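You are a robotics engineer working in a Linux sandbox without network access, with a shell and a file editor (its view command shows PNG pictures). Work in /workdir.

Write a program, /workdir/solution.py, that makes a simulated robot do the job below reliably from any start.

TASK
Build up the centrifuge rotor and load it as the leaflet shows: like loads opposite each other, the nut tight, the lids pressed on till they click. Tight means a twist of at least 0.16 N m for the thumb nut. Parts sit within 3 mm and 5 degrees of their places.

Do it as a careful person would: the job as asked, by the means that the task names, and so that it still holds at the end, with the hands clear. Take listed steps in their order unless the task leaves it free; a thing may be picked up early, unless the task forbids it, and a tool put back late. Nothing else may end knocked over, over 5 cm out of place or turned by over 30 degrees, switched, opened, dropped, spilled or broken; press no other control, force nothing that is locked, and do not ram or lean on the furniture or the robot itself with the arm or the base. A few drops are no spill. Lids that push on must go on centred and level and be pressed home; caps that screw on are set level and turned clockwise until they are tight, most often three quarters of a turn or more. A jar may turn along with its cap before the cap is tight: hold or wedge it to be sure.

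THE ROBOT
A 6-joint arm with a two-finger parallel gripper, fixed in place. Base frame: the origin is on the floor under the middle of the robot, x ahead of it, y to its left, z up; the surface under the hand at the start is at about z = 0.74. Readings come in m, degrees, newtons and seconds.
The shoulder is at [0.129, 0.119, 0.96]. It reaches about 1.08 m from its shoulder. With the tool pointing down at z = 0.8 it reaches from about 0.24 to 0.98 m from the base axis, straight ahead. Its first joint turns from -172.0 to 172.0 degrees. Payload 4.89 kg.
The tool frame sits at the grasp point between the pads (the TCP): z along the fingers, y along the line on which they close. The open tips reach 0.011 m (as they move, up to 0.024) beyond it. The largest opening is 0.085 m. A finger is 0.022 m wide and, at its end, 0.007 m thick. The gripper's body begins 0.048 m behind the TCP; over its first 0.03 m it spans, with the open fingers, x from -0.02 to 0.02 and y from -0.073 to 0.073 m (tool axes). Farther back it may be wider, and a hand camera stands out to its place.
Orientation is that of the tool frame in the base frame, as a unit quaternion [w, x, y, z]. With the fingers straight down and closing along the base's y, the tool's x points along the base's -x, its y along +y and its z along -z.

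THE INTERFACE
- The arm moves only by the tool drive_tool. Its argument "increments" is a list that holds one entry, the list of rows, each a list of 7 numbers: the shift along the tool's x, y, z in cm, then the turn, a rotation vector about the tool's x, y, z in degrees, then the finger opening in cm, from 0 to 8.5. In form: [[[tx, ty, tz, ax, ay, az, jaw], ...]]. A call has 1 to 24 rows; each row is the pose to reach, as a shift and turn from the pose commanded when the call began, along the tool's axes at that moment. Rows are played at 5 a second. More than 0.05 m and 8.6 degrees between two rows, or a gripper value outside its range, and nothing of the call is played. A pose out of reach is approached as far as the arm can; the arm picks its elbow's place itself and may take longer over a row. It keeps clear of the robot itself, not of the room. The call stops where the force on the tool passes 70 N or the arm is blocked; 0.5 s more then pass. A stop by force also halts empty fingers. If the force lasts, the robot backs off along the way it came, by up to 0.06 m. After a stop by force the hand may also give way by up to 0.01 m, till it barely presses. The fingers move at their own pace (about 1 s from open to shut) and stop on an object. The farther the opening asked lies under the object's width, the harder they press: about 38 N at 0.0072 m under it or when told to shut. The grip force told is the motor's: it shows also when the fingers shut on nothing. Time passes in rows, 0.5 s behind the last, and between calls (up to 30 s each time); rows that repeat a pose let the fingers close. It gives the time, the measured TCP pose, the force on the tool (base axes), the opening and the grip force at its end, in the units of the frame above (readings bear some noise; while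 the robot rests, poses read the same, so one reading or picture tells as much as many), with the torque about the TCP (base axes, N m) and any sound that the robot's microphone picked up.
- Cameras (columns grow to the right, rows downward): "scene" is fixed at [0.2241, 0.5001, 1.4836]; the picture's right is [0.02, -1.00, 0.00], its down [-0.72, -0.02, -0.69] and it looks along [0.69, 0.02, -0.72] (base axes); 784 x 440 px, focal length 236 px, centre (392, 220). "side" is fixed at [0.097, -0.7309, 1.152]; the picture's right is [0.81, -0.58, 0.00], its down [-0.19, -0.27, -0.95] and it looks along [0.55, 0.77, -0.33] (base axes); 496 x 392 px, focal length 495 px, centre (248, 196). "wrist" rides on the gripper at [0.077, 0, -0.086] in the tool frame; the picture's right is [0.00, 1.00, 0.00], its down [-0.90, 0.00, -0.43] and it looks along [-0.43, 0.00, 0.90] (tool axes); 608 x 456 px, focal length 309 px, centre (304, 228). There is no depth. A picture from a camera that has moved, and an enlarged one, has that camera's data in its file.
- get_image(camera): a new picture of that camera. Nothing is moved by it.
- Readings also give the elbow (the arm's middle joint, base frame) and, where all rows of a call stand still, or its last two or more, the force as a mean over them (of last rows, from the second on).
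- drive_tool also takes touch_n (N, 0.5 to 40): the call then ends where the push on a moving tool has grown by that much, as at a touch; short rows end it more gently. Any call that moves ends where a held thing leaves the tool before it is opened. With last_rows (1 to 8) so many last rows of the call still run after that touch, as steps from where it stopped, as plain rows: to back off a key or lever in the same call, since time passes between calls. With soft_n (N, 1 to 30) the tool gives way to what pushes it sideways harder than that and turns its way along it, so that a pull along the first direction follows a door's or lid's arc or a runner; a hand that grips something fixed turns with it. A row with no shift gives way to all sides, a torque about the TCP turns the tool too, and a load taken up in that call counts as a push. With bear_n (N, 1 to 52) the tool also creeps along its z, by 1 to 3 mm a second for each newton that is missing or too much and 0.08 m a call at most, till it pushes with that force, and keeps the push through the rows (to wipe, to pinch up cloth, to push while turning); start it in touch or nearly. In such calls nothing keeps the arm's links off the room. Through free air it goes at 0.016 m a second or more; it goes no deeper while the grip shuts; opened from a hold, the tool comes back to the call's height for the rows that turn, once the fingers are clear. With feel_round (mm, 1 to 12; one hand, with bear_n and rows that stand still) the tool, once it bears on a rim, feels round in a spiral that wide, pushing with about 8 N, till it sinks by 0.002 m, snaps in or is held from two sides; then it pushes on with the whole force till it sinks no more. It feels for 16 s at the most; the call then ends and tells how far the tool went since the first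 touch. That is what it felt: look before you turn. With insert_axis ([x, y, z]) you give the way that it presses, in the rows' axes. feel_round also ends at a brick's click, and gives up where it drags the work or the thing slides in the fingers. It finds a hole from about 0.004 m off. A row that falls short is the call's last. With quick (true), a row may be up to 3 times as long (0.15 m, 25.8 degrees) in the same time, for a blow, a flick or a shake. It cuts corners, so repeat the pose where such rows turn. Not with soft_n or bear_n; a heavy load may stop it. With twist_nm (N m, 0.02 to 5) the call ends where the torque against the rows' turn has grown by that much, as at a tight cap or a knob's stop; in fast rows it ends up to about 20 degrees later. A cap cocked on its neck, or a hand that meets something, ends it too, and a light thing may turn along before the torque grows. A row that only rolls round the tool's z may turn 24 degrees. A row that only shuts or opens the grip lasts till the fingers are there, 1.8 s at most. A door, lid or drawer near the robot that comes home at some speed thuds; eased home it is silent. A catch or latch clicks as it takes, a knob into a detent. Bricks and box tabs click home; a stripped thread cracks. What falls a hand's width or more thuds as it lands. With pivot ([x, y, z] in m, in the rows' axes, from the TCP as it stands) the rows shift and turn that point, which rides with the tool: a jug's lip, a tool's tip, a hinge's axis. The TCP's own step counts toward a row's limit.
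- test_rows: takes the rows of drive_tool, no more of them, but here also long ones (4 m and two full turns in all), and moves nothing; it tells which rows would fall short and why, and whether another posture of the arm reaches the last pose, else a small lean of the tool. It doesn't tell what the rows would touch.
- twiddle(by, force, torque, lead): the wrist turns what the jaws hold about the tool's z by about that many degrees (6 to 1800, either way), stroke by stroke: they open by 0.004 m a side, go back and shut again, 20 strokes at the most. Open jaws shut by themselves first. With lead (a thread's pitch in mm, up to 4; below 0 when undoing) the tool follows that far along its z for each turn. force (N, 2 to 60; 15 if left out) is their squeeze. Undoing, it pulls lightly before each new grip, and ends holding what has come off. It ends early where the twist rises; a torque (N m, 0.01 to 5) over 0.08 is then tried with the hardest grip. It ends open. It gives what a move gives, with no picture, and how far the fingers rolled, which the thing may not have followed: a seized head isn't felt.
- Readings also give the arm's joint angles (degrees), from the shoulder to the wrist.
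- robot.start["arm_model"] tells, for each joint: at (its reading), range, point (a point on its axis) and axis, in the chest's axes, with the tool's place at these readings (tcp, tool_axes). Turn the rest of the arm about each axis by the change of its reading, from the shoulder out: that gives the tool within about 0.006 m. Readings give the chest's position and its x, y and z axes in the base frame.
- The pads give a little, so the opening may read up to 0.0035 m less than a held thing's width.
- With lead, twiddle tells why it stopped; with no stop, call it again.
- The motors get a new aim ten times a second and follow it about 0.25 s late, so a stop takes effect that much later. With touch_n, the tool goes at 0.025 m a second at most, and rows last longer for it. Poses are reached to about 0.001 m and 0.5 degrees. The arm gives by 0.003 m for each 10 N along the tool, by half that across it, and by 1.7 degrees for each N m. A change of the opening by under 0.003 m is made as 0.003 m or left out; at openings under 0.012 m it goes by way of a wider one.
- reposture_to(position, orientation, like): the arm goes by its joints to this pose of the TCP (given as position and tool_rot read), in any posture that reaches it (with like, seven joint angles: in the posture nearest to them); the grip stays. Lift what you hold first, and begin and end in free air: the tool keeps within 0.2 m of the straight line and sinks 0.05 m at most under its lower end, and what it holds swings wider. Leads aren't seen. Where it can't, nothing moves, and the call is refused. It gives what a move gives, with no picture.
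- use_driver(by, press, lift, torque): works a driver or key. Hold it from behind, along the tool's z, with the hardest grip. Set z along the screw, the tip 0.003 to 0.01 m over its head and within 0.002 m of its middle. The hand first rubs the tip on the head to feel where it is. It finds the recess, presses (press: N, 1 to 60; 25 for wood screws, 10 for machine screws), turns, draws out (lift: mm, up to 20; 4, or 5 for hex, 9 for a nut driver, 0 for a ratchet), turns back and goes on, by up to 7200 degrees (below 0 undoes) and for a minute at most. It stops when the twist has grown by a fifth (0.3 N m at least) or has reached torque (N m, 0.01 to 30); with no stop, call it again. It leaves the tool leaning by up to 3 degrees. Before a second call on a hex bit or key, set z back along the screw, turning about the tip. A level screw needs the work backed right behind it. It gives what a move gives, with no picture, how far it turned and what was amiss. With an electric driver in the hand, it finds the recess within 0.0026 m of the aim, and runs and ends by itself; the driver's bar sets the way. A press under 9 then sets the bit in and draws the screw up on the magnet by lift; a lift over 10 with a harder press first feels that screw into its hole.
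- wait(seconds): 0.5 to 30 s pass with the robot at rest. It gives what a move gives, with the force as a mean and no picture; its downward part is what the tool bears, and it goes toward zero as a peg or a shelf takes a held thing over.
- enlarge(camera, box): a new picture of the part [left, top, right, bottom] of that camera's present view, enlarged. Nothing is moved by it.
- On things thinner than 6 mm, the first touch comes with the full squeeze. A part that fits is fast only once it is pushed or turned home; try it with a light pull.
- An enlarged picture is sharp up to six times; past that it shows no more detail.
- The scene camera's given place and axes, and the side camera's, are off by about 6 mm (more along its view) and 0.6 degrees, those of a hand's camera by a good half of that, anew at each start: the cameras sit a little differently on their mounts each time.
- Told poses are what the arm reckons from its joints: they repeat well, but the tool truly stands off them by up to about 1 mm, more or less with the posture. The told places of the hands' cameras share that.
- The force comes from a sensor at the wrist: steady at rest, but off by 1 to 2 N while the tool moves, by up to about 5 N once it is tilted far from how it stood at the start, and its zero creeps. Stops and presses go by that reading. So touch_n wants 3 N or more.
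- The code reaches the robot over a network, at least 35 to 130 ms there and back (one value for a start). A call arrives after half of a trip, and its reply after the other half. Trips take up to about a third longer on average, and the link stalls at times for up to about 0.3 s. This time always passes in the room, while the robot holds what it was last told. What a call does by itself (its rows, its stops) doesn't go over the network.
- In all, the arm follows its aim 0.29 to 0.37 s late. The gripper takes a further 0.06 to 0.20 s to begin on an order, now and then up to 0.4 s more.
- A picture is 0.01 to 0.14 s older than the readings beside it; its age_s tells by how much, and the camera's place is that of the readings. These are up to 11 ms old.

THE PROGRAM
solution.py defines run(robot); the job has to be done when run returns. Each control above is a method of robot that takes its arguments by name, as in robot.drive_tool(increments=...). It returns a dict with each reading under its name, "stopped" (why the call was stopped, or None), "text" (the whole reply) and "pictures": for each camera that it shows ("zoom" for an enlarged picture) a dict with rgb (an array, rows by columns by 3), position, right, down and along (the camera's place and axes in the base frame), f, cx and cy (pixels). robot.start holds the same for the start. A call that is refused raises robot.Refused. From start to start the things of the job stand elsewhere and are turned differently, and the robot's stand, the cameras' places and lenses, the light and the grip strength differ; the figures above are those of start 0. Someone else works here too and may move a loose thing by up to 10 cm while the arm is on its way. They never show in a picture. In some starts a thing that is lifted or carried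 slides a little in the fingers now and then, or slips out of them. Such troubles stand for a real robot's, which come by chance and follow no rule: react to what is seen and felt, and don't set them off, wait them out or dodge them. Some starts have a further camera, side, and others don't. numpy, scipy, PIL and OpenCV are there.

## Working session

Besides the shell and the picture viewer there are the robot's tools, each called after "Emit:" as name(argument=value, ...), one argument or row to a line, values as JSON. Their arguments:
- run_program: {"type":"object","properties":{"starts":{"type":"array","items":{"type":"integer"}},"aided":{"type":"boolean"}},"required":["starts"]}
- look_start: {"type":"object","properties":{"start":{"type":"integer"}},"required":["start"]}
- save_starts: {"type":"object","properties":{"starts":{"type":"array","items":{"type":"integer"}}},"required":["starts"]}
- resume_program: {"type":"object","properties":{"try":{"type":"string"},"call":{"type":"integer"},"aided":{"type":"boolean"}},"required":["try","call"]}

Start 0 reads:
clock: 0.0
position: [0.4486, -0.0701, 1.0394]
tool_rot: [0.0, 0.0, 1.0, 0.0]
force: [0.0, 0.0, 0.0]
wrist_torque: [0.0, 0.0, 0.0]
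grip_width: 0.0851
grip_force: 0.1
joint angles: [-30.1, -15.0, 0.0, 118.2, 103.1, 90.0, -30.1]
elbow: [-0.0318, 0.061, 1.37]
chest position: [-0.0, -0.0, 0.96]
chest axes: [[1.0, 0.0004, 0.0], [-0.0004, 1.0, 0.0], [0.0, 0.0, 1.0]]
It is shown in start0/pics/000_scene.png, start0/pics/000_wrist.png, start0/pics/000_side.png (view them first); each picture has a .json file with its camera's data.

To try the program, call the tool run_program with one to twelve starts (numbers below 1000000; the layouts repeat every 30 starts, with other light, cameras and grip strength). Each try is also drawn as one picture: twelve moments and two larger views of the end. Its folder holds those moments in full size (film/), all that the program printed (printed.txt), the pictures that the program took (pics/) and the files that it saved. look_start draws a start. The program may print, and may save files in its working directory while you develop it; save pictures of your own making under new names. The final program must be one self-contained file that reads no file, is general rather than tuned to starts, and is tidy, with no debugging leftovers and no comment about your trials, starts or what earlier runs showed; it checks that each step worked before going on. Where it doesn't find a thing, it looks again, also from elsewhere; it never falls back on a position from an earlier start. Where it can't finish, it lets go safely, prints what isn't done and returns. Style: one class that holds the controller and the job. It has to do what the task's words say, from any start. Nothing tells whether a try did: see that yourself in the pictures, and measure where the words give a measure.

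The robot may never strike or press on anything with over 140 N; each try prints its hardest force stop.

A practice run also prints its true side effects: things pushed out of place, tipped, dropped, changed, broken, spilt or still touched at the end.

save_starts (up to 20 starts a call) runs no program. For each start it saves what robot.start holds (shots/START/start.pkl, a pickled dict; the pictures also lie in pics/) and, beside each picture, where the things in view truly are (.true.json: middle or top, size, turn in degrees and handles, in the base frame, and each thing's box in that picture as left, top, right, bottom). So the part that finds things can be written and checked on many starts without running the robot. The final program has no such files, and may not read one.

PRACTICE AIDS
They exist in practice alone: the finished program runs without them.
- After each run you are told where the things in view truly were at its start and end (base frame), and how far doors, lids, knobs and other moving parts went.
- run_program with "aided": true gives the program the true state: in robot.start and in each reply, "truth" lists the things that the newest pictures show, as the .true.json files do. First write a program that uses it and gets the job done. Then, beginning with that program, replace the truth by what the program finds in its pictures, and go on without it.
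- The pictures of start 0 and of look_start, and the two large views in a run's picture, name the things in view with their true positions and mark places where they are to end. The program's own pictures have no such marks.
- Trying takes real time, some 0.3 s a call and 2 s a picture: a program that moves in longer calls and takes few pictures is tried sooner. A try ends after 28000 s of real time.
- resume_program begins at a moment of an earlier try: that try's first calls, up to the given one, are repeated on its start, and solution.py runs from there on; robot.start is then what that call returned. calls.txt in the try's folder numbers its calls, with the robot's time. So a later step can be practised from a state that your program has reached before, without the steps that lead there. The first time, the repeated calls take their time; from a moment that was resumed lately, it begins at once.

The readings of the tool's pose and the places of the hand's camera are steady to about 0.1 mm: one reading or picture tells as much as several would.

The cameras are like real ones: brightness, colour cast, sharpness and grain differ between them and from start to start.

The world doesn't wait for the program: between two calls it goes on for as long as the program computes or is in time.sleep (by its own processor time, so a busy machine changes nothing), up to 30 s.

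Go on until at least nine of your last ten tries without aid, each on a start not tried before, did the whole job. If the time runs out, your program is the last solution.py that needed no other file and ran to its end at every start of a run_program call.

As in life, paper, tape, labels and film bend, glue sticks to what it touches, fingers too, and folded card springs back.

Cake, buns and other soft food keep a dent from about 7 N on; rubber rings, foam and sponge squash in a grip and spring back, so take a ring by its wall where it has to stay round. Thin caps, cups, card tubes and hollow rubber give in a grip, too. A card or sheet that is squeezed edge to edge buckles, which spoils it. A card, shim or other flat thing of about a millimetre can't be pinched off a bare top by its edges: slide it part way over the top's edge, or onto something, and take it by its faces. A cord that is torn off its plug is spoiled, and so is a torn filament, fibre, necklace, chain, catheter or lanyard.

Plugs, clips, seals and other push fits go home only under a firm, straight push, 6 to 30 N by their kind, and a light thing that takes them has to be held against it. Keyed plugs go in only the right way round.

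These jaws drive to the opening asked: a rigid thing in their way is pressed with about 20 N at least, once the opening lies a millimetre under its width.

```bash
cd /workdir; ls -laR . | head -50; cat start0/pics/*.json
```

```text
.:
total 16
drwxr-xr-x  4 agent agent 4096 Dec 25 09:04 .
drwxr-xr-x 22 root  root  4096 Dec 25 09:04 ..
drwxr-xr-x  2 agent agent 4096 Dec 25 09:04 pics
drwxr-xr-x  3 agent agent 4096 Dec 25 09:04 start0

./pics:
total 8
drwxr-xr-x 2 agent agent 4096 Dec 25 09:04 .
drwxr-xr-x 4 agent agent 4096 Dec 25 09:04 ..

./start0:
total 12
drwxr-xr-x 3 agent agent 4096 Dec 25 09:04 .
drwxr-xr-x 4 agent agent 4096 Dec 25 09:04 ..
drwxr-xr-x 2 agent agent 4096 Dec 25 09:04 pics

./start0/pics:
total 1188
drwxr-xr-x 2 agent agent   4096 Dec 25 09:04 .
drwxr-xr-x 3 agent agent   4096 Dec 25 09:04 ..
-rw-r--r-- 1 agent agent    194 Jan  1  1970 000_scene.json
-rw-r--r-- 1 agent agent 461518 Jan  1  1970 000_scene.png
-rw-r--r-- 1 agent agent    197 Jan  1  1970 000_side.json
-rw-r--r-- 1 agent agent 310540 Jan  1  1970 000_side.png
-rw-r--r-- 1 agent agent    197 Jan  1  1970 000_wrist.json
-rw-r--r-- 1 agent agent 419511 Jan  1  1970 000_wrist.png
{"position": [0.2241, 0.5001, 1.4836], "right": [0.0242, -0.9997, 0.0], "down": [-0.7234, -0.0175, -0.6902], "along": [0.69, 0.0167, -0.7237], "f": 235.9, "cx": 392.0, "cy": 220.0, "age_s": 0.1}{"position": [0.097, -0.7309, 1.152], "right": [0.8123, -0.5832, 0.0], "down": [-0.1904, -0.2652, -0.9452], "along": [0.5513, 0.7678, -0.3264], "f": 495.1, "cx": 248.0, "cy": 196.0, "age_s": 0.116}{"position": [0.3712, -0.0709, 1.127], "right": [-0.0007, 1.0, -0.0009], "down": [0.9023, 0.0011, 0.4311], "along": [0.4311, -0.0005, -0.9023], "f": 308.7, "cx": 304.0, "cy": 228.0, "age_s": 0.106}
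```

View /workdir/start0/pics/000_scene.png

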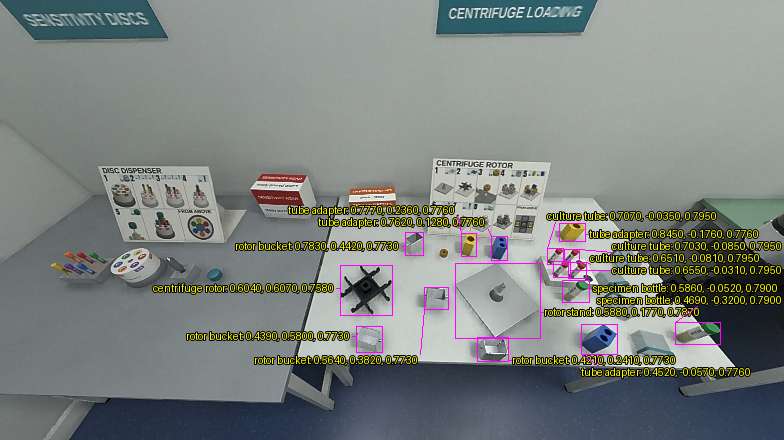

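View /workdir/start0/pics/000_wrist.png

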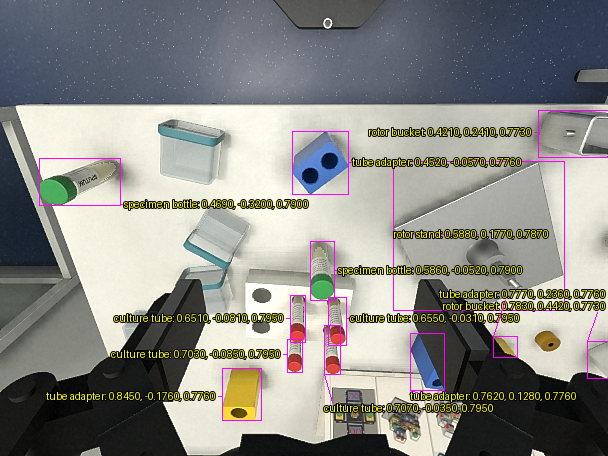

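View /workdir/start0/pics/000_side.png

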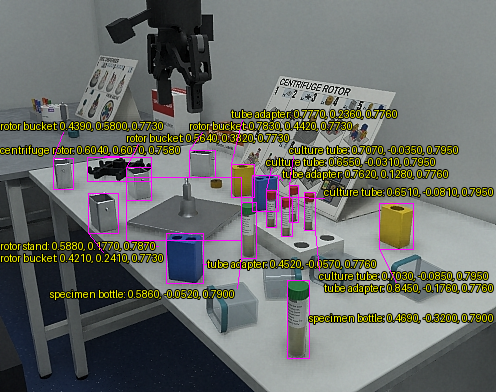

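Emit:
save_starts(
  starts=[0,1,2,3,4,5,6,7,8,9,10,11,12,13,14,15,16,17,18,19],
)

```text
shots/0: start.pkl, pics/000_scene.true.json, pics/000_wrist.true.json, pics/000_side.true.json
shots/1: start.pkl, pics/000_scene.true.json, pics/000_wrist.true.json, pics/000_side.true.json
shots/2: start.pkl, pics/000_scene.true.json, pics/000_wrist.true.json, pics/000_side.true.json
shots/3: start.pkl, pics/000_scene.true.json, pics/000_wrist.true.json, pics/000_side.true.json
shots/4: start.pkl, pics/000_scene.true.json, pics/000_wrist.true.json, pics/000_side.true.json
shots/5: start.pkl, pics/000_scene.true.json, pics/000_wrist.true.json, pics/000_side.true.json
shots/6: start.pkl, pics/000_scene.true.json, pics/000_wrist.true.json, pics/000_side.true.json
shots/7: start.pkl, pics/000_scene.true.json, pics/000_wrist.true.json, pics/000_side.true.json
shots/8: start.pkl, pics/000_scene.true.json, pics/000_wrist.true.json, pics/000_side.true.json
shots/9: start.pkl, pics/000_scene.true.json, pics/000_wrist.true.json, pics/000_side.true.json
shots/10: start.pkl, pics/000_scene.true.json, pics/000_wrist.true.json, pics/000_side.true.json
shots/11: start.pkl, pics/000_scene.true.json, pics/000_wrist.true.json, pics/000_side.true.json
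shots/12: start.pkl, pics/000_scene.true.json, pics/000_wrist.true.json, pics/000_side.true.json
shots/13: start.pkl, pics/000_scene.true.json, pics/000_wrist.true.json, pics/000_side.true.json
shots/14: start.pkl, pics/000_scene.true.json, pics/000_wrist.true.json, pics/000_side.true.json
shots/15: start.pkl, pics/000_scene.true.json, pics/000_wrist.true.json, pics/000_side.true.json
shots/16: start.pkl, pics/000_scene.true.json, pics/000_wrist.true.json, pics/000_side.true.json
shots/17: start.pkl, pics/000_scene.true.json, pics/000_wrist.true.json, pics/000_side.true.json
shots/18: start.pkl, pics/000_scene.true.json, pics/000_wrist.true.json, pics/000_side.true.json
shots/19: start.pkl, pics/000_scene.true.json, pics/000_wrist.true.json, pics/000_side.true.json
```

```bash
cd /workdir; nproc; free -g; python3 -c "import sys,numpy,scipy,cv2,PIL;print(sys.version,numpy.__version__,scipy.__version__,cv2.__version__,PIL.__version__)"; pip list 2>/dev/null
```

```text
2
               total        used        free      shared  buff/cache   available
Mem:               3           0           3           0           0           3
Swap:              0           0           0
3.13.15 (main, Aug  5 2026, 12:25:43) [GCC 15.3.0] 2.3.5 1.16.1 4.12.0 12.3.0
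```

```bash
cd /workdir; ls -R shots/0 shots/1; for c in scene wrist; do cat shots/0/pics/000_$c.true.json; echo; done; python3 -c "
import pickle
d=pickle.load(open('shots/0/start.pkl','rb'))
for k,v in d.items():
    if k!='pictures': print(k,':',v)
for k,v in d['pictures'].items(): print(k,{a:(b if a!='rgb' else b.shape) for a,b in v.items()})
"
```

```text
shots/0:
pics
start.pkl

shots/0/pics:
000_scene.json
000_scene.png
000_scene.true.json
000_side.json
000_side.png
000_side.true.json
000_wrist.json
000_wrist.png
000_wrist.true.json

shots/1:
pics
start.pkl

shots/1/pics:
000_scene.json
000_scene.png
000_scene.true.json
000_side.json
000_side.png
000_side.true.json
000_wrist.json
000_wrist.png
000_wrist.true.json
{"time_s": 0.0, "things": [{"name": "rotor stand", "centre": [0.588, 0.177, 0.787], "size": [0.19, 0.19, 0.095], "yaw": 29.0, "tilt": 0, "foot_top_z": [0.74, 0.835], "box": [455, 263, 540, 338]}, {"name": "centrifuge rotor", "centre": [0.604, 0.607, 0.758], "size": [0.162, 0.162, 0.036], "yaw": 131.0, "tilt": 0, "foot_top_z": [0.74, 0.776], "box": [340, 265, 392, 315]}, {"name": "rotor bucket", "centre": [0.421, 0.241, 0.773], "size": [0.074, 0.04, 0.066], "yaw": -91.0, "tilt": 0, "foot_top_z": [0.74, 0.806], "box": [477, 337, 508, 361]}, {"name": "tube adapter", "centre": [0.762, 0.128, 0.776], "size": [0.051, 0.033, 0.073], "yaw": -11.0, "tilt": 0, "foot_top_z": [0.74, 0.813], "box": [491, 236, 507, 260]}, {"name": "culture tube", "centre": [0.655, -0.031, 0.795], "size": [0.018, 0.018, 0.101], "yaw": -95.0, "tilt": 0, "foot_top_z": [0.745, 0.846], "box": [553, 261, 570, 277]}, {"name": "culture tube", "centre": [0.651, -0.081, 0.795], "size": [0.018, 0.018, 0.101], "yaw": -95.0, "tilt": 0, "foot_top_z": [0.745, 0.846], "box": [568, 262, 586, 278]}, {"name":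 "rotor bucket", "centre": [0.564, 0.382, 0.773], "size": [0.074, 0.04, 0.066], "yaw": -93.0, "tilt": 0, "foot_top_z": [0.74, 0.806], "box": [424, 287, 448, 309]}, {"name": "tube adapter", "centre": [0.452, -0.057, 0.776], "size": [0.051, 0.033, 0.073], "yaw": 128.0, "tilt": 0, "foot_top_z": [0.74, 0.813], "box": [581, 324, 617, 354]}, {"name": "culture tube", "centre": [0.707, -0.035, 0.795], "size": [0.018, 0.018, 0.101], "yaw": -95.0, "tilt": 0, "foot_top_z": [0.745, 0.846], "box": [547, 248, 563, 264]}, {"name": "culture tube", "centre": [0.703, -0.085, 0.795], "size": [0.018, 0.018, 0.101], "yaw": -95.0, "tilt": 0, "foot_top_z": [0.745, 0.846], "box": [564, 249, 579, 262]}, {"name": "rotor bucket", "centre": [0.783, 0.442, 0.773], "size": [0.074, 0.04, 0.066], "yaw": -52.0, "tilt": 0, "foot_top_z": [0.74, 0.806], "box": [405, 232, 423, 255]}, {"name": "tube adapter", "centre": [0.777, 0.236, 0.776], "size": [0.051, 0.033, 0.073], "yaw": -21.0, "tilt": 0, "foot_top_z": [0.74, 0.813], "box": [461, 233, 476, 256]}, {"name": "specimen bottle", "centre": [0.469, -0.32, 0.79], "size": [0.027, 0.027, 0.1], "yaw": -103.0, "tilt": 0, "foot_top_z": [0.74, 0.84], "box": [675, 322, 720, 344]}, {"name": "rotor bucket", "centre": [0.439, 0.58, 0.773], "size": [0.074, 0.04, 0.066], "yaw": -103.0, "tilt": 0, "foot_top_z": [0.74, 0.806], "box": [356, 326, 382, 352]}, {"name": "tube adapter", "centre": [0.845, -0.176, 0.776], "size": [0.051, 0.033, 0.073], "yaw": 89.0, "tilt": 0, "foot_top_z": [0.74, 0.813], "box": [559, 223, 585, 241]}, {"name": "specimen bottle", "centre": [0.586, -0.052, 0.79], "size": [0.027, 0.027, 0.1], "yaw": -108.0, "tilt": 0, "foot_top_z": [0.74, 0.84], "box": [562, 280, 589, 302]}]}
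{"time_s": 0.0, "things": [{"name": "rotor stand", "centre": [0.588, 0.177, 0.787], "size": [0.19, 0.19, 0.095], "yaw": 29.0, "tilt": 0, "foot_top_z": [0.74, 0.835], "box": [393, 161, 564, 310]}, {"name": "centrifuge rotor", "centre": [0.604, 0.607, 0.758], "size": [0.162, 0.162, 0.036], "yaw": 131.0, "tilt": 0, "foot_top_z": [0.74, 0.776]}, {"name": "rotor bucket", "centre": [0.421, 0.241, 0.773], "size": [0.074, 0.04, 0.066], "yaw": -91.0, "tilt": 0, "foot_top_z": [0.74, 0.806], "box": [538, 110, 608, 157]}, {"name": "tube adapter", "centre": [0.762, 0.128, 0.776], "size": [0.051, 0.033, 0.073], "yaw": -11.0, "tilt": 0, "foot_top_z": [0.74, 0.813], "box": [410, 333, 444, 390]}, {"name": "culture tube", "centre": [0.655, -0.031, 0.795], "size": [0.018, 0.018, 0.101], "yaw": -95.0, "tilt": 0, "foot_top_z": [0.745, 0.846], "box": [328, 297, 346, 345]}, {"name": "culture tube", "centre": [0.651, -0.081, 0.795], "size": [0.018, 0.018, 0.101], "yaw": -95.0, "tilt": 0, "foot_top_z": [0.745, 0.846], "box": [290, 295, 305, 342]}, {"name": "rotor bucket", "centre": [0.564, 0.382, 0.773], "size": [0.074, 0.04, 0.066], "yaw": -93.0, "tilt": 0, "foot_top_z": [0.74, 0.806]}, {"name": "tube adapter", "centre": [0.452, -0.057, 0.776], "size": [0.051, 0.033, 0.073], "yaw": 128.0, "tilt": 0, "foot_top_z": [0.74, 0.813], "box": [292, 131, 348, 194]}, {"name": "culture tube", "centre": [0.707, -0.035, 0.795], "size": [0.018, 0.018, 0.101], "yaw": -95.0, "tilt": 0, "foot_top_z": [0.745, 0.846], "box": [324, 325, 340, 374]}, {"name": "culture tube", "centre": [0.703, -0.085, 0.795], "size": [0.018, 0.018, 0.101], "yaw": -95.0, "tilt": 0, "foot_top_z": [0.745, 0.846], "box": [287, 339, 302, 372]}, {"name": "rotor bucket", "centre": [0.783, 0.442, 0.773], "size": [0.074, 0.04, 0.066], "yaw":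 -52.0, "tilt": 0, "foot_top_z": [0.74, 0.806], "box": [587, 341, 608, 378]}, {"name": "tube adapter", "centre": [0.777, 0.236, 0.776], "size": [0.051, 0.033, 0.073], "yaw": -21.0, "tilt": 0, "foot_top_z": [0.74, 0.813], "box": [493, 336, 517, 357]}, {"name": "specimen bottle", "centre": [0.469, -0.32, 0.79], "size": [0.027, 0.027, 0.1], "yaw": -103.0, "tilt": 0, "foot_top_z": [0.74, 0.84], "box": [39, 158, 120, 205]}, {"name": "rotor bucket", "centre": [0.439, 0.58, 0.773], "size": [0.074, 0.04, 0.066], "yaw": -103.0, "tilt": 0, "foot_top_z": [0.74, 0.806]}, {"name": "tube adapter", "centre": [0.845, -0.176, 0.776], "size": [0.051, 0.033, 0.073], "yaw": 89.0, "tilt": 0, "foot_top_z": [0.74, 0.813], "box": [222, 368, 261, 420]}, {"name": "specimen bottle", "centre": [0.586, -0.052, 0.79], "size": [0.027, 0.027, 0.1], "yaw": -108.0, "tilt": 0, "foot_top_z": [0.74, 0.84], "box": [310, 241, 334, 300]}]}
stopped : None
text : clock: 0.0
position: [0.4486, -0.0701, 1.0394]
tool_rot: [0.0, 0.0, 1.0, 0.0]
force: [0.0, 0.0, 0.0]
wrist_torque: [0.0, 0.0, 0.0]
grip_width: 0.0851
grip_force: 0.1
joint angles: [-30.1, -15.0, 0.0, 118.2, 103.1, 90.0, -30.1]
elbow: [-0.0318, 0.061, 1.37]
chest position: [-0.0, -0.0, 0.96]
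chest axes: [[1.0, 0.0004, 0.0], [-0.0004, 1.0, 0.0], [0.0, 0.0, 1.0]]
clock : 0.0
position : [0.4486, -0.0701, 1.0394]
tool_rot : [0.0, 0.0, 1.0, 0.0]
force : [0.0, 0.0, 0.0]
wrist_torque : [0.0, 0.0, 0.0]
grip_width : 0.0851
grip_force : 0.1
joint angles : [-30.1, -15.0, 0.0, 118.2, 103.1, 90.0, -30.1]
elbow : [-0.0318, 0.061, 1.37]
chest position : [-0.0, -0.0, 0.96]
chest axes : [[1.0, 0.0004, 0.0], [-0.0004, 1.0, 0.0], [0.0, 0.0, 1.0]]
arm_model : {'at': [-30.1, -15.05, 0.0, 118.16, 103.12, 90.01, -30.11], 'range': [[-170.0, 170.0], [-95.0, 112.0], [0.0, 0.0], [2.0, 164.0], [-66.0, 273.0], [-170.0, 170.0], [-175.0, 175.0]], 'point': [[0.06, 0.0, 0.0], [0.1292, 0.1194, 0.0], [0.1292, 0.1194, 0.0], [-0.032, 0.0614, 0.4104], [0.2983, -0.1301, 0.3215], [0.362, -0.0202, 0.3215], [0.4486, -0.0704, 0.2216]], 'axis': [[0.0, 0.0, 1.0], [0.5015, 0.8651, 0.0], [0.0, 0.0, 0.0], [0.5015, 0.8651, 0.0], [-0.5015, -0.8651, 0.0], [-0.8651, 0.5015, -0.0003], [0.0002, -0.0002, -1.0]], 'slides': [False, False, False, False, False, False, False], 'tcp': [0.4486, -0.0704, 0.0795], 'tool_axes': [[-1.0, -0.0001, -0.0002], [-0.0001, 1.0, -0.0002], [0.0002, -0.0002, -1.0]]}
scene {'position': array([0.2241, 0.5001, 1.4836]), 'right': array([ 0.0242, -0.9997,  0.    ]), 'down': array([-0.7234, -0.0175, -0.6902]), 'along': array([ 0.69  ,  0.0167, -0.7237]), 'f': 235.9, 'cx': 392.0, 'cy': 220.0, 'age_s': 0.1, 'rgb': (440, 784, 3)}
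wrist {'position': array([ 0.3712, -0.0709,  1.127 ]), 'right': array([-7.e-04,  1.e+00, -9.e-04]), 'down': array([0.9023, 0.0011, 0.4311]), 'along': array([ 4.311e-01, -5.000e-04, -9.023e-01]), 'f': 308.7, 'cx': 304.0, 'cy': 228.0, 'age_s': 0.106, 'rgb': (456, 608, 3)}
side {'position': array([ 0.097 , -0.7309,  1.152 ]), 'right': array([ 0.8123, -0.5832,  0.    ]), 'down': array([-0.1904, -0.2652, -0.9452]), 'along': array([ 0.5513,  0.7678, -0.3264]), 'f': 495.1, 'cx': 248.0, 'cy': 196.0, 'age_s': 0.116, 'rgb': (392, 496, 3)}
```

Emit:
save_starts(
  starts=[20,21,22,23,24,25,26,27,28,29],
)

```text
shots/20: start.pkl, pics/000_scene.true.json, pics/000_wrist.true.json, pics/000_side.true.json
shots/21: start.pkl, pics/000_scene.true.json, pics/000_wrist.true.json, pics/000_side.true.json
shots/22: start.pkl, pics/000_scene.true.json, pics/000_wrist.true.json, pics/000_side.true.json
shots/23: start.pkl, pics/000_scene.true.json, pics/000_wrist.true.json, pics/000_side.true.json
shots/24: start.pkl, pics/000_scene.true.json, pics/000_wrist.true.json, pics/000_side.true.json
shots/25: start.pkl, pics/000_scene.true.json, pics/000_wrist.true.json, pics/000_side.true.json
shots/26: start.pkl, pics/000_scene.true.json, pics/000_wrist.true.json, pics/000_side.true.json
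shots/27: start.pkl, pics/000_scene.true.json, pics/000_wrist.true.json, pics/000_side.true.json
shots/28: start.pkl, pics/000_scene.true.json, pics/000_wrist.true.json, pics/000_side.true.json
shots/29: start.pkl, pics/000_scene.true.json, pics/000_wrist.true.json, pics/000_side.true.json
```

```bash
cd /workdir; mkdir -p tmp; python3 -c "
import pickle,json,numpy as np
from PIL import Image
for s in range(30):
    d=pickle.load(open(f'shots/{s}/start.pkl','rb'))
    t=json.load(open(f'shots/{s}/pics/000_scene.true.json'))
    from collections import Counter
    print(s,d['position'],d['tool_rot'],d['chest position'],{k:(v['rgb'].shape[:2],v['f'],v['position'].round(2).tolist()) for k,v in d['pictures'].items()})
    print('   ',Counter((x['name'],tuple(x['size']),x['foot_top_z'][0]) for x in t['things']))
ims=[Image.open(f'shots/{s}/pics/000_scene.png') for s in range(30)]
for g in range(5):
    W=Image.new('RGB',(1600,1400))
    for i in range(6):
        W.paste(ims[g*6+i],((i%2)*800,(i//2)*466))
    W.save(f'tmp/scenes{g}.png')
"
```

```text
0 [0.4486, -0.0701, 1.0394] [0.0, 0.0, 1.0, 0.0] [-0.0, -0.0, 0.96] {'scene': ((440, 784), 235.9, [0.22, 0.5, 1.48]), 'wrist': ((456, 608), 308.7, [0.37, -0.07, 1.13]), 'side': ((392, 496), 495.1, [0.1, -0.73, 1.15])}
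    Counter({('rotor bucket', (0.074, 0.04, 0.066), 0.74): 4, ('tube adapter', (0.051, 0.033, 0.073), 0.74): 4, ('culture tube', (0.018, 0.018, 0.101), 0.745): 4, ('specimen bottle', (0.027, 0.027, 0.1), 0.74): 2, ('rotor stand', (0.19, 0.19, 0.095), 0.74): 1, ('centrifuge rotor', (0.162, 0.162, 0.036), 0.74): 1})
1 [0.3458, -0.2746, 1.0418] [0.0, 0.0, 1.0, 0.0] [0.0001, -0.0001, 0.9601] {'scene': ((440, 784), 235.9, [0.4, -0.5, 1.48]), 'wrist': ((456, 608), 308.7, [0.27, -0.27, 1.13]), 'side': ((392, 496), 538.5, [0.23, 1.43, 1.31])}
    Counter({('rotor bucket', (0.074, 0.04, 0.066), 0.74): 4, ('tube adapter', (0.051, 0.033, 0.073), 0.74): 4, ('culture tube', (0.018, 0.018, 0.101), 0.745): 4, ('specimen bottle', (0.027, 0.027, 0.1), 0.74): 2, ('rotor stand', (0.19, 0.19, 0.095), 0.74): 1, ('centrifuge rotor', (0.162, 0.162, 0.036), 0.74): 1})
2 [0.5596, 0.2884, 1.106] [0.0, 0.0, 1.0, -0.001] [0.0, 0.0001, 0.9602] {'scene': ((440, 784), 319.8, [0.4, -0.5, 1.48]), 'wrist': ((456, 608), 308.7, [0.48, 0.29, 1.19]), 'side': ((392, 496), 453.3, [0.04, -0.45, 1.26])}
    Counter({('rotor bucket', (0.074, 0.04, 0.066), 0.74): 4, ('tube adapter', (0.051, 0.033, 0.073), 0.74): 4, ('culture tube', (0.018, 0.018, 0.101), 0.745): 4, ('specimen bottle', (0.027, 0.027, 0.1), 0.74): 2, ('rotor stand', (0.19, 0.19, 0.095), 0.74): 1, ('centrifuge rotor', (0.162, 0.162, 0.036), 0.74): 1})
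3 [0.4439, -0.0727, 1.0541] [0.001, 0.002, 1.0, 0.0] [-0.0001, 0.0001, 0.96] {'scene': ((440, 784), 253.1, [0.4, 0.5, 1.48]), 'wrist': ((456, 608), 308.7, [0.37, -0.07, 1.14]), 'side': ((392, 496), 436.6, [0.14, -0.74, 1.29])}
    Counter({('rotor bucket', (0.074, 0.04, 0.066), 0.74): 4, ('tube adapter', (0.051, 0.033, 0.073), 0.74): 4, ('culture tube', (0.018, 0.018, 0.101), 0.745): 4, ('specimen bottle', (0.027, 0.027, 0.1), 0.74): 2, ('rotor stand', (0.19, 0.19, 0.095), 0.74): 1, ('centrifuge rotor', (0.162, 0.162, 0.036), 0.74): 1})
4 [0.5144, 0.1201, 1.054] [0.0, 0.0, 1.0, 0.0] [0.0001, 0.0001, 0.9599] {'scene': ((440, 784), 235.9, [0.4, -0.5, 1.48]), 'wrist': ((456, 608), 308.7, [0.44, 0.12, 1.14]), 'side': ((392, 496), 418.8, [-0.11, 0.96, 1.3])}
    Counter({('rotor bucket', (0.074, 0.04, 0.066), 0.74): 4, ('tube adapter', (0.051, 0.033, 0.073), 0.74): 4, ('culture tube', (0.018, 0.018, 0.101), 0.745): 4, ('specimen bottle', (0.027, 0.027, 0.1), 0.74): 2, ('rotor stand', (0.19, 0.19, 0.095), 0.74): 1, ('centrifuge rotor', (0.162, 0.162, 0.036), 0.74): 1})
5 [0.6037, 0.1754, 1.1102] [-0.001, 0.0, 1.0, 0.001] [-0.0, -0.0001, 0.9599] {'scene': ((440, 784), 292.4, [0.4, -0.65, 1.48]), 'wrist': ((456, 608), 308.7, [0.53, 0.18, 1.2]), 'side': ((392, 496), 538.5, [-0.06, -0.98, 1.4])}
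    Counter({('rotor bucket', (0.074, 0.04, 0.066), 0.74): 4, ('tube adapter', (0.051, 0.033, 0.073), 0.74): 4, ('culture tube', (0.018, 0.018, 0.101), 0.745): 4, ('specimen bottle', (0.027, 0.027, 0.1), 0.74): 2, ('rotor stand', (0.19, 0.19, 0.095), 0.74): 1, ('centrifuge rotor', (0.162, 0.162, 0.036), 0.74): 1})
6 [0.3556, 0.3169, 1.0785] [0.0, 0.0, 1.0, -0.001] [-0.0003, 0.0002, 0.9599] {'scene': ((440, 784), 239.4, [0.4, -0.65, 1.32]), 'wrist': ((456, 608), 308.7, [0.28, 0.32, 1.17]), 'side': ((392, 496), 418.2, [0.06, -0.5, 1.31])}
    Counter({('rotor bucket', (0.074, 0.04, 0.066), 0.74): 4, ('tube adapter', (0.051, 0.033, 0.073), 0.74): 4, ('culture tube', (0.018, 0.018, 0.101), 0.745): 4, ('specimen bottle', (0.027, 0.027, 0.1), 0.74): 2, ('rotor stand', (0.19, 0.19, 0.095), 0.74): 1, ('centrifuge rotor', (0.162, 0.162, 0.036), 0.74): 1})
7 [0.6264, -0.0296, 1.0172] [0.0, -0.001, 1.0, -0.001] [-0.0001, -0.0, 0.9598] {'scene': ((440, 784), 268.2, [0.4, -0.65, 1.32]), 'wrist': ((456, 608), 308.7, [0.55, -0.03, 1.1]), 'side': ((392, 496), 443.6, [0.2, -0.78, 1.15])}
    Counter({('rotor bucket', (0.074, 0.04, 0.066), 0.74): 4, ('tube adapter', (0.051, 0.033, 0.073), 0.74): 4, ('culture tube', (0.018, 0.018, 0.101), 0.745): 4, ('specimen bottle', (0.027, 0.027, 0.1), 0.74): 2, ('rotor stand', (0.19, 0.19, 0.095), 0.74): 1, ('centrifuge rotor', (0.162, 0.162, 0.036), 0.74): 1})
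8 [0.6126, -0.1794, 1.0305] [0.0, -0.001, 1.0, 0.0] [0.0002, 0.0001, 0.9602] {'scene': ((440, 784), 268.2, [0.22, -0.5, 1.32]), 'wrist': ((456, 608), 308.7, [0.54, -0.18, 1.12]), 'side': ((392, 496), 428.1, [0.11, -0.76, 1.26])}
    Counter({('rotor bucket', (0.074, 0.04, 0.066), 0.74): 4, ('tube adapter', (0.051, 0.033, 0.073), 0.74): 4, ('culture tube', (0.018, 0.018, 0.101), 0.745): 4, ('specimen bottle', (0.027, 0.027, 0.1), 0.74): 2, ('rotor stand', (0.19, 0.19, 0.095), 0.74): 1, ('centrifuge rotor', (0.162, 0.162, 0.036), 0.74): 1})
9 [0.5602, -0.0142, 1.061] [0.0, 0.0, 1.0, 0.0] [0.0, 0.0001, 0.96] {'scene': ((440, 784), 303.3, [0.05, 0.65, 1.48]), 'wrist': ((456, 608), 308.7, [0.48, -0.01, 1.15]), 'side': ((392, 496), 526.1, [-0.07, 0.98, 1.08])}
    Counter({('rotor bucket', (0.074, 0.04, 0.066), 0.74): 4, ('tube adapter', (0.051, 0.033, 0.073), 0.74): 4, ('culture tube', (0.018, 0.018, 0.101), 0.745): 4, ('specimen bottle', (0.027, 0.027, 0.1), 0.74): 2, ('rotor stand', (0.19, 0.19, 0.095), 0.74): 1, ('centrifuge rotor', (0.162, 0.162, 0.036), 0.74): 1})
10 [0.4827, 0.274, 1.0694] [0.0, 0.0, 1.0, 0.0] [-0.0001, 0.0001, 0.96] {'scene': ((440, 784), 254.0, [0.22, -0.65, 1.48]), 'wrist': ((456, 608), 308.7, [0.41, 0.27, 1.16]), 'side': ((392, 496), 471.8, [0.12, 0.97, 1.29])}
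    Counter({('rotor bucket', (0.074, 0.04, 0.066), 0.74): 4, ('tube adapter', (0.051, 0.033, 0.073), 0.74): 4, ('culture tube', (0.018, 0.018, 0.101), 0.745): 4, ('specimen bottle', (0.027, 0.027, 0.1), 0.74): 2, ('rotor stand', (0.19, 0.19, 0.095), 0.74): 1, ('centrifuge rotor', (0.162, 0.162, 0.036), 0.74): 1})
11 [0.6269, -0.0945, 1.1252] [0.0, 0.0, 1.0, 0.0] [-0.0002, 0.0001, 0.9602] {'scene': ((440, 784), 320.6, [0.4, -0.5, 1.48]), 'wrist': ((456, 608), 308.7, [0.55, -0.09, 1.21]), 'side': ((392, 496), 444.4, [0.2, -0.77, 1.23])}
    Counter({('rotor bucket', (0.074, 0.04, 0.066), 0.74): 4, ('tube adapter', (0.051, 0.033, 0.073), 0.74): 4, ('culture tube', (0.018, 0.018, 0.101), 0.745): 4, ('specimen bottle', (0.027, 0.027, 0.1), 0.74): 2, ('rotor stand', (0.19, 0.19, 0.095), 0.74): 1, ('centrifuge rotor', (0.162, 0.162, 0.036), 0.74): 1})
12 [0.6121, -0.0214, 1.0424] [0.001, 0.0, 1.0, 0.0] [-0.0001, -0.0, 0.96] {'scene': ((440, 784), 346.1, [0.22, -0.65, 1.48]), 'wrist': ((456, 608), 308.7, [0.54, -0.02, 1.13]), 'side': ((392, 496), 496.6, [-0.11, 0.98, 1.2])}
    Counter({('rotor bucket', (0.074, 0.04, 0.066), 0.74): 4, ('tube adapter', (0.051, 0.033, 0.073), 0.74): 4, ('culture tube', (0.018, 0.018, 0.101), 0.745): 4, ('specimen bottle', (0.027, 0.027, 0.1), 0.74): 2, ('rotor stand', (0.19, 0.19, 0.095), 0.74): 1, ('centrifuge rotor', (0.162, 0.162, 0.036), 0.74): 1})
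13 [0.5148, 0.0809, 1.0799] [0.0, -0.001, 1.0, 0.0] [-0.0003, -0.0001, 0.96] {'scene': ((440, 784), 331.4, [0.22, -0.5, 1.48]), 'wrist': ((456, 608), 308.7, [0.44, 0.08, 1.17]), 'side': ((392, 496), 484.7, [0.01, 1.01, 1.13])}
    Counter({('rotor bucket', (0.074, 0.04, 0.066), 0.74): 4, ('tube adapter', (0.051, 0.033, 0.073), 0.74): 4, ('culture tube', (0.018, 0.018, 0.101), 0.745): 4, ('specimen bottle', (0.027, 0.027, 0.1), 0.74): 2, ('rotor stand', (0.19, 0.19, 0.095), 0.74): 1, ('centrifuge rotor', (0.162, 0.162, 0.036), 0.74): 1})
14 [0.5437, 0.1346, 1.0697] [0.0, -0.001, 1.0, 0.0] [0.0001, -0.0001, 0.96] {'scene': ((440, 784), 347.4, [0.4, -0.65, 1.48]), 'wrist': ((456, 608), 308.7, [0.47, 0.13, 1.16]), 'side': ((392, 496), 424.0, [-0.02, -0.56, 1.3])}
    Counter({('rotor bucket', (0.074, 0.04, 0.066), 0.74): 4, ('tube adapter', (0.051, 0.033, 0.073), 0.74): 4, ('culture tube', (0.018, 0.018, 0.101), 0.745): 4, ('specimen bottle', (0.027, 0.027, 0.1), 0.74): 2, ('rotor stand', (0.19, 0.19, 0.095), 0.74): 1, ('centrifuge rotor', (0.162, 0.162, 0.036), 0.74): 1})
15 [0.2326, 0.4149, 1.1191] [0.0, 0.0, 1.0, 0.0] [0.0002, -0.0001, 0.96] {'scene': ((440, 784), 265.1, [0.4, -0.64, 1.48]), 'wrist': ((456, 608), 308.7, [0.16, 0.42, 1.21]), 'side': ((392, 496), 484.4, [-0.11, 0.92, 1.3])}
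    Counter({('rotor bucket', (0.074, 0.04, 0.066), 0.74): 4, ('tube adapter', (0.051, 0.033, 0.073), 0.74): 4, ('culture tube', (0.018, 0.018, 0.101), 0.745): 4, ('specimen bottle', (0.027, 0.027, 0.1), 0.74): 2, ('rotor stand', (0.19, 0.19, 0.095), 0.74): 1, ('centrifuge rotor', (0.162, 0.162, 0.036), 0.74): 1})
16 [0.5285, 0.0932, 1.0617] [0.0, 0.0, 1.0, 0.0] [0.0001, -0.0001, 0.9599] {'scene': ((440, 784), 282.6, [0.4, 0.65, 1.48]), 'wrist': ((456, 608), 308.7, [0.45, 0.09, 1.15]), 'side': ((392, 496), 428.2, [-0.06, -0.4, 1.19])}
    Counter({('rotor bucket', (0.074, 0.04, 0.066), 0.74): 4, ('tube adapter', (0.051, 0.033, 0.073), 0.74): 4, ('culture tube', (0.018, 0.018, 0.101), 0.745): 4, ('specimen bottle', (0.027, 0.027, 0.1), 0.74): 2, ('rotor stand', (0.19, 0.19, 0.095), 0.74): 1, ('centrifuge rotor', (0.162, 0.162, 0.036), 0.74): 1})
17 [0.6236, 0.1381, 1.1197] [0.001, 0.0, 1.0, 0.0] [0.0002, -0.0001, 0.96] {'scene': ((440, 784), 235.9, [0.4, 0.65, 1.32]), 'wrist': ((456, 608), 308.7, [0.55, 0.14, 1.21]), 'side': ((392, 496), 470.0, [0.1, 1.06, 1.17])}
    Counter({('rotor bucket', (0.074, 0.04, 0.066), 0.74): 4, ('tube adapter', (0.051, 0.033, 0.073), 0.74): 4, ('culture tube', (0.018, 0.018, 0.101), 0.745): 4, ('specimen bottle', (0.027, 0.027, 0.1), 0.74): 2, ('rotor stand', (0.19, 0.19, 0.095), 0.74): 1, ('centrifuge rotor', (0.162, 0.162, 0.036), 0.74): 1})
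18 [0.4571, 0.4276, 1.0594] [0.0, 0.0, 1.0, 0.001] [-0.0001, -0.0001, 0.9601] {'scene': ((440, 784), 304.6, [0.4, -0.5, 1.32]), 'wrist': ((456, 608), 308.7, [0.38, 0.43, 1.15]), 'side': ((392, 496), 538.5, [-0.18, 1.12, 1.38])}
    Counter({('rotor bucket', (0.074, 0.04, 0.066), 0.74): 4, ('tube adapter', (0.051, 0.033, 0.073), 0.74): 4, ('culture tube', (0.018, 0.018, 0.101), 0.745): 4, ('specimen bottle', (0.027, 0.027, 0.1), 0.74): 2, ('rotor stand', (0.19, 0.19, 0.095), 0.74): 1, ('centrifuge rotor', (0.162, 0.162, 0.036), 0.74): 1})
19 [0.4179, 0.226, 1.0481] [0.0, 0.0, 1.0, 0.0] [0.0, 0.0002, 0.9601] {'scene': ((440, 784), 356.8, [0.4, -0.5, 1.48]), 'wrist': ((456, 608), 308.7, [0.34, 0.23, 1.14]), 'side': ((392, 496), 505.2, [-0.13, 0.99, 1.09])}
    Counter({('rotor bucket', (0.074, 0.04, 0.066), 0.74): 4, ('tube adapter', (0.051, 0.033, 0.073), 0.74): 4, ('culture tube', (0.018, 0.018, 0.101), 0.745): 4, ('specimen bottle', (0.027, 0.027, 0.1), 0.74): 2, ('rotor stand', (0.19, 0.19, 0.095), 0.74): 1, ('centrifuge rotor', (0.162, 0.162, 0.036), 0.74): 1})
20 [0.5422, 0.1424, 1.0585] [0.0, 0.0, 1.0, 0.0] [0.0001, -0.0001, 0.9599] {'scene': ((440, 784), 364.7, [0.22, -0.5, 1.32]), 'wrist': ((456, 608), 308.7, [0.46, 0.14, 1.15]), 'side': ((392, 496), 470.0, [-0.05, 1.06, 1.24])}
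    Counter({('rotor bucket', (0.074, 0.04, 0.066), 0.74): 4, ('tube adapter', (0.051, 0.033, 0.073), 0.74): 4, ('culture tube', (0.018, 0.018, 0.101), 0.745): 4, ('specimen bottle', (0.027, 0.027, 0.1), 0.74): 2, ('rotor stand', (0.19, 0.19, 0.095), 0.74): 1, ('centrifuge rotor', (0.162, 0.162, 0.036), 0.74): 1})
21 [0.6094, 0.0374, 1.0293] [0.0, 0.0, 1.0, 0.0] [-0.0, -0.0001, 0.96] {'scene': ((440, 784), 312.9, [0.22, -0.5, 1.32]), 'wrist': ((456, 608), 308.7, [0.53, 0.04, 1.12]), 'side': ((392, 496), 495.0, [0.15, 1.05, 1.15])}
    Counter({('rotor bucket', (0.074, 0.04, 0.066), 0.74): 4, ('tube adapter', (0.051, 0.033, 0.073), 0.74): 4, ('culture tube', (0.018, 0.018, 0.101), 0.745): 4, ('specimen bottle', (0.027, 0.027, 0.1), 0.74): 2, ('rotor stand', (0.19, 0.19, 0.095), 0.74): 1, ('centrifuge rotor', (0.162, 0.162, 0.036), 0.74): 1})
22 [0.4527, -0.3079, 1.1246] [0.0, 0.0, 1.0, 0.0] [0.0001, -0.0001, 0.9602] {'scene': ((440, 784), 235.9, [0.4, 0.65, 1.32]), 'wrist': ((456, 608), 308.7, [0.38, -0.31, 1.21]), 'side': ((392, 496), 538.5, [0.17, -0.68, 1.15])}
    Counter({('rotor bucket', (0.074, 0.04, 0.066), 0.74): 4, ('tube adapter', (0.051, 0.033, 0.073), 0.74): 4, ('culture tube', (0.018, 0.018, 0.101), 0.745): 4, ('specimen bottle', (0.027, 0.027, 0.1), 0.74): 2, ('rotor stand', (0.19, 0.19, 0.095), 0.74): 1, ('centrifuge rotor', (0.162, 0.162, 0.036), 0.74): 1})
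23 [0.5734, -0.0968, 1.021] [0.0, 0.0, 1.0, 0.0] [0.0, -0.0, 0.9601] {'scene': ((440, 784), 235.9, [0.22, 0.65, 1.48]), 'wrist': ((456, 608), 308.7, [0.5, -0.1, 1.11]), 'side': ((392, 496), 439.5, [0.07, -0.68, 1.13])}
    Counter({('rotor bucket', (0.074, 0.04, 0.066), 0.74): 4, ('tube adapter', (0.051, 0.033, 0.073), 0.74): 4, ('culture tube', (0.018, 0.018, 0.101), 0.745): 4, ('specimen bottle', (0.027, 0.027, 0.1), 0.74): 2, ('rotor stand', (0.19, 0.19, 0.095), 0.74): 1, ('centrifuge rotor', (0.162, 0.162, 0.036), 0.74): 1})
24 [0.5584, -0.048, 1.0518] [0.0, 0.0, 1.0, 0.0] [-0.0001, 0.0, 0.9599] {'scene': ((440, 784), 363.7, [0.4, -0.5, 1.32]), 'wrist': ((456, 608), 308.7, [0.48, -0.05, 1.14]), 'side': ((392, 496), 439.2, [0.1, -0.63, 1.22])}
    Counter({('rotor bucket', (0.074, 0.04, 0.066), 0.74): 4, ('tube adapter', (0.051, 0.033, 0.073), 0.74): 4, ('culture tube', (0.018, 0.018, 0.101), 0.745): 4, ('specimen bottle', (0.027, 0.027, 0.1), 0.74): 2, ('rotor stand', (0.19, 0.19, 0.095), 0.74): 1, ('centrifuge rotor', (0.162, 0.162, 0.036), 0.74): 1})
25 [0.5788, 0.0344, 1.1073] [0.001, -0.001, 1.0, 0.001] [-0.0001, 0.0, 0.96] {'scene': ((440, 784), 296.2, [0.4, 0.5, 1.48]), 'wrist': ((456, 608), 308.7, [0.5, 0.03, 1.2]), 'side': ((392, 496), 461.5, [0.36, 1.14, 1.19])}
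    Counter({('rotor bucket', (0.074, 0.04, 0.066), 0.74): 4, ('tube adapter', (0.051, 0.033, 0.073), 0.74): 4, ('culture tube', (0.018, 0.018, 0.101), 0.745): 4, ('specimen bottle', (0.027, 0.027, 0.1), 0.74): 2, ('rotor stand', (0.19, 0.19, 0.095), 0.74): 1, ('centrifuge rotor', (0.162, 0.162, 0.036), 0.74): 1})
26 [0.5608, -0.1024, 1.1248] [0.0, 0.0, 1.0, 0.0] [0.0001, -0.0, 0.9599] {'scene': ((440, 784), 315.3, [0.22, -0.5, 1.32]), 'wrist': ((456, 608), 308.7, [0.48, -0.1, 1.21]), 'side': ((392, 496), 455.3, [0.32, -0.76, 1.22])}
    Counter({('rotor bucket', (0.074, 0.04, 0.066), 0.74): 4, ('tube adapter', (0.051, 0.033, 0.073), 0.74): 4, ('culture tube', (0.018, 0.018, 0.101), 0.745): 4, ('specimen bottle', (0.027, 0.027, 0.1), 0.74): 2, ('rotor stand', (0.19, 0.19, 0.095), 0.74): 1, ('centrifuge rotor', (0.162, 0.162, 0.036), 0.74): 1})
27 [0.3581, -0.4933, 1.0977] [0.0, 0.001, 1.0, 0.001] [-0.0, 0.0, 0.9598] {'scene': ((440, 784), 346.8, [0.4, -0.65, 1.48]), 'wrist': ((456, 608), 308.7, [0.28, -0.49, 1.19]), 'side': ((392, 496), 538.5, [1.07, 1.07, 1.29])}
    Counter({('rotor bucket', (0.074, 0.04, 0.066), 0.74): 4, ('tube adapter', (0.051, 0.033, 0.073), 0.74): 4, ('culture tube', (0.018, 0.018, 0.101), 0.745): 4, ('specimen bottle', (0.027, 0.027, 0.1), 0.74): 2, ('rotor stand', (0.19, 0.19, 0.095), 0.74): 1, ('centrifuge rotor', (0.162, 0.162, 0.036), 0.74): 1})
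28 [0.3697, -0.2276, 1.0855] [0.001, -0.001, 1.0, 0.001] [0.0, -0.0001, 0.96] {'scene': ((440, 784), 235.9, [0.22, 0.5, 1.48]), 'wrist': ((456, 608), 308.7, [0.29, -0.23, 1.17]), 'side': ((392, 496), 484.8, [0.09, 1.11, 1.2])}
    Counter({('rotor bucket', (0.074, 0.04, 0.066), 0.74): 4, ('tube adapter', (0.051, 0.033, 0.073), 0.74): 4, ('culture tube', (0.018, 0.018, 0.101), 0.745): 4, ('specimen bottle', (0.027, 0.027, 0.1), 0.74): 2, ('rotor stand', (0.19, 0.19, 0.095), 0.74): 1, ('centrifuge rotor', (0.162, 0.162, 0.036), 0.74): 1})
29 [0.6268, 0.1278, 1.0392] [0.0, 0.001, 1.0, 0.0] [0.0, -0.0001, 0.9599] {'scene': ((440, 784), 235.9, [0.4, -0.5, 1.32]), 'wrist': ((456, 608), 308.7, [0.55, 0.13, 1.13]), 'side': ((392, 496), 470.3, [0.31, 1.13, 1.21])}
    Counter({('rotor bucket', (0.074, 0.04, 0.066), 0.74): 4, ('tube adapter', (0.051, 0.033, 0.073), 0.74): 4, ('culture tube', (0.018, 0.018, 0.101), 0.745): 4, ('specimen bottle', (0.027, 0.027, 0.1), 0.74): 2, ('rotor stand', (0.19, 0.19, 0.095), 0.74): 1, ('centrifuge rotor', (0.162, 0.162, 0.036), 0.74): 1})
```

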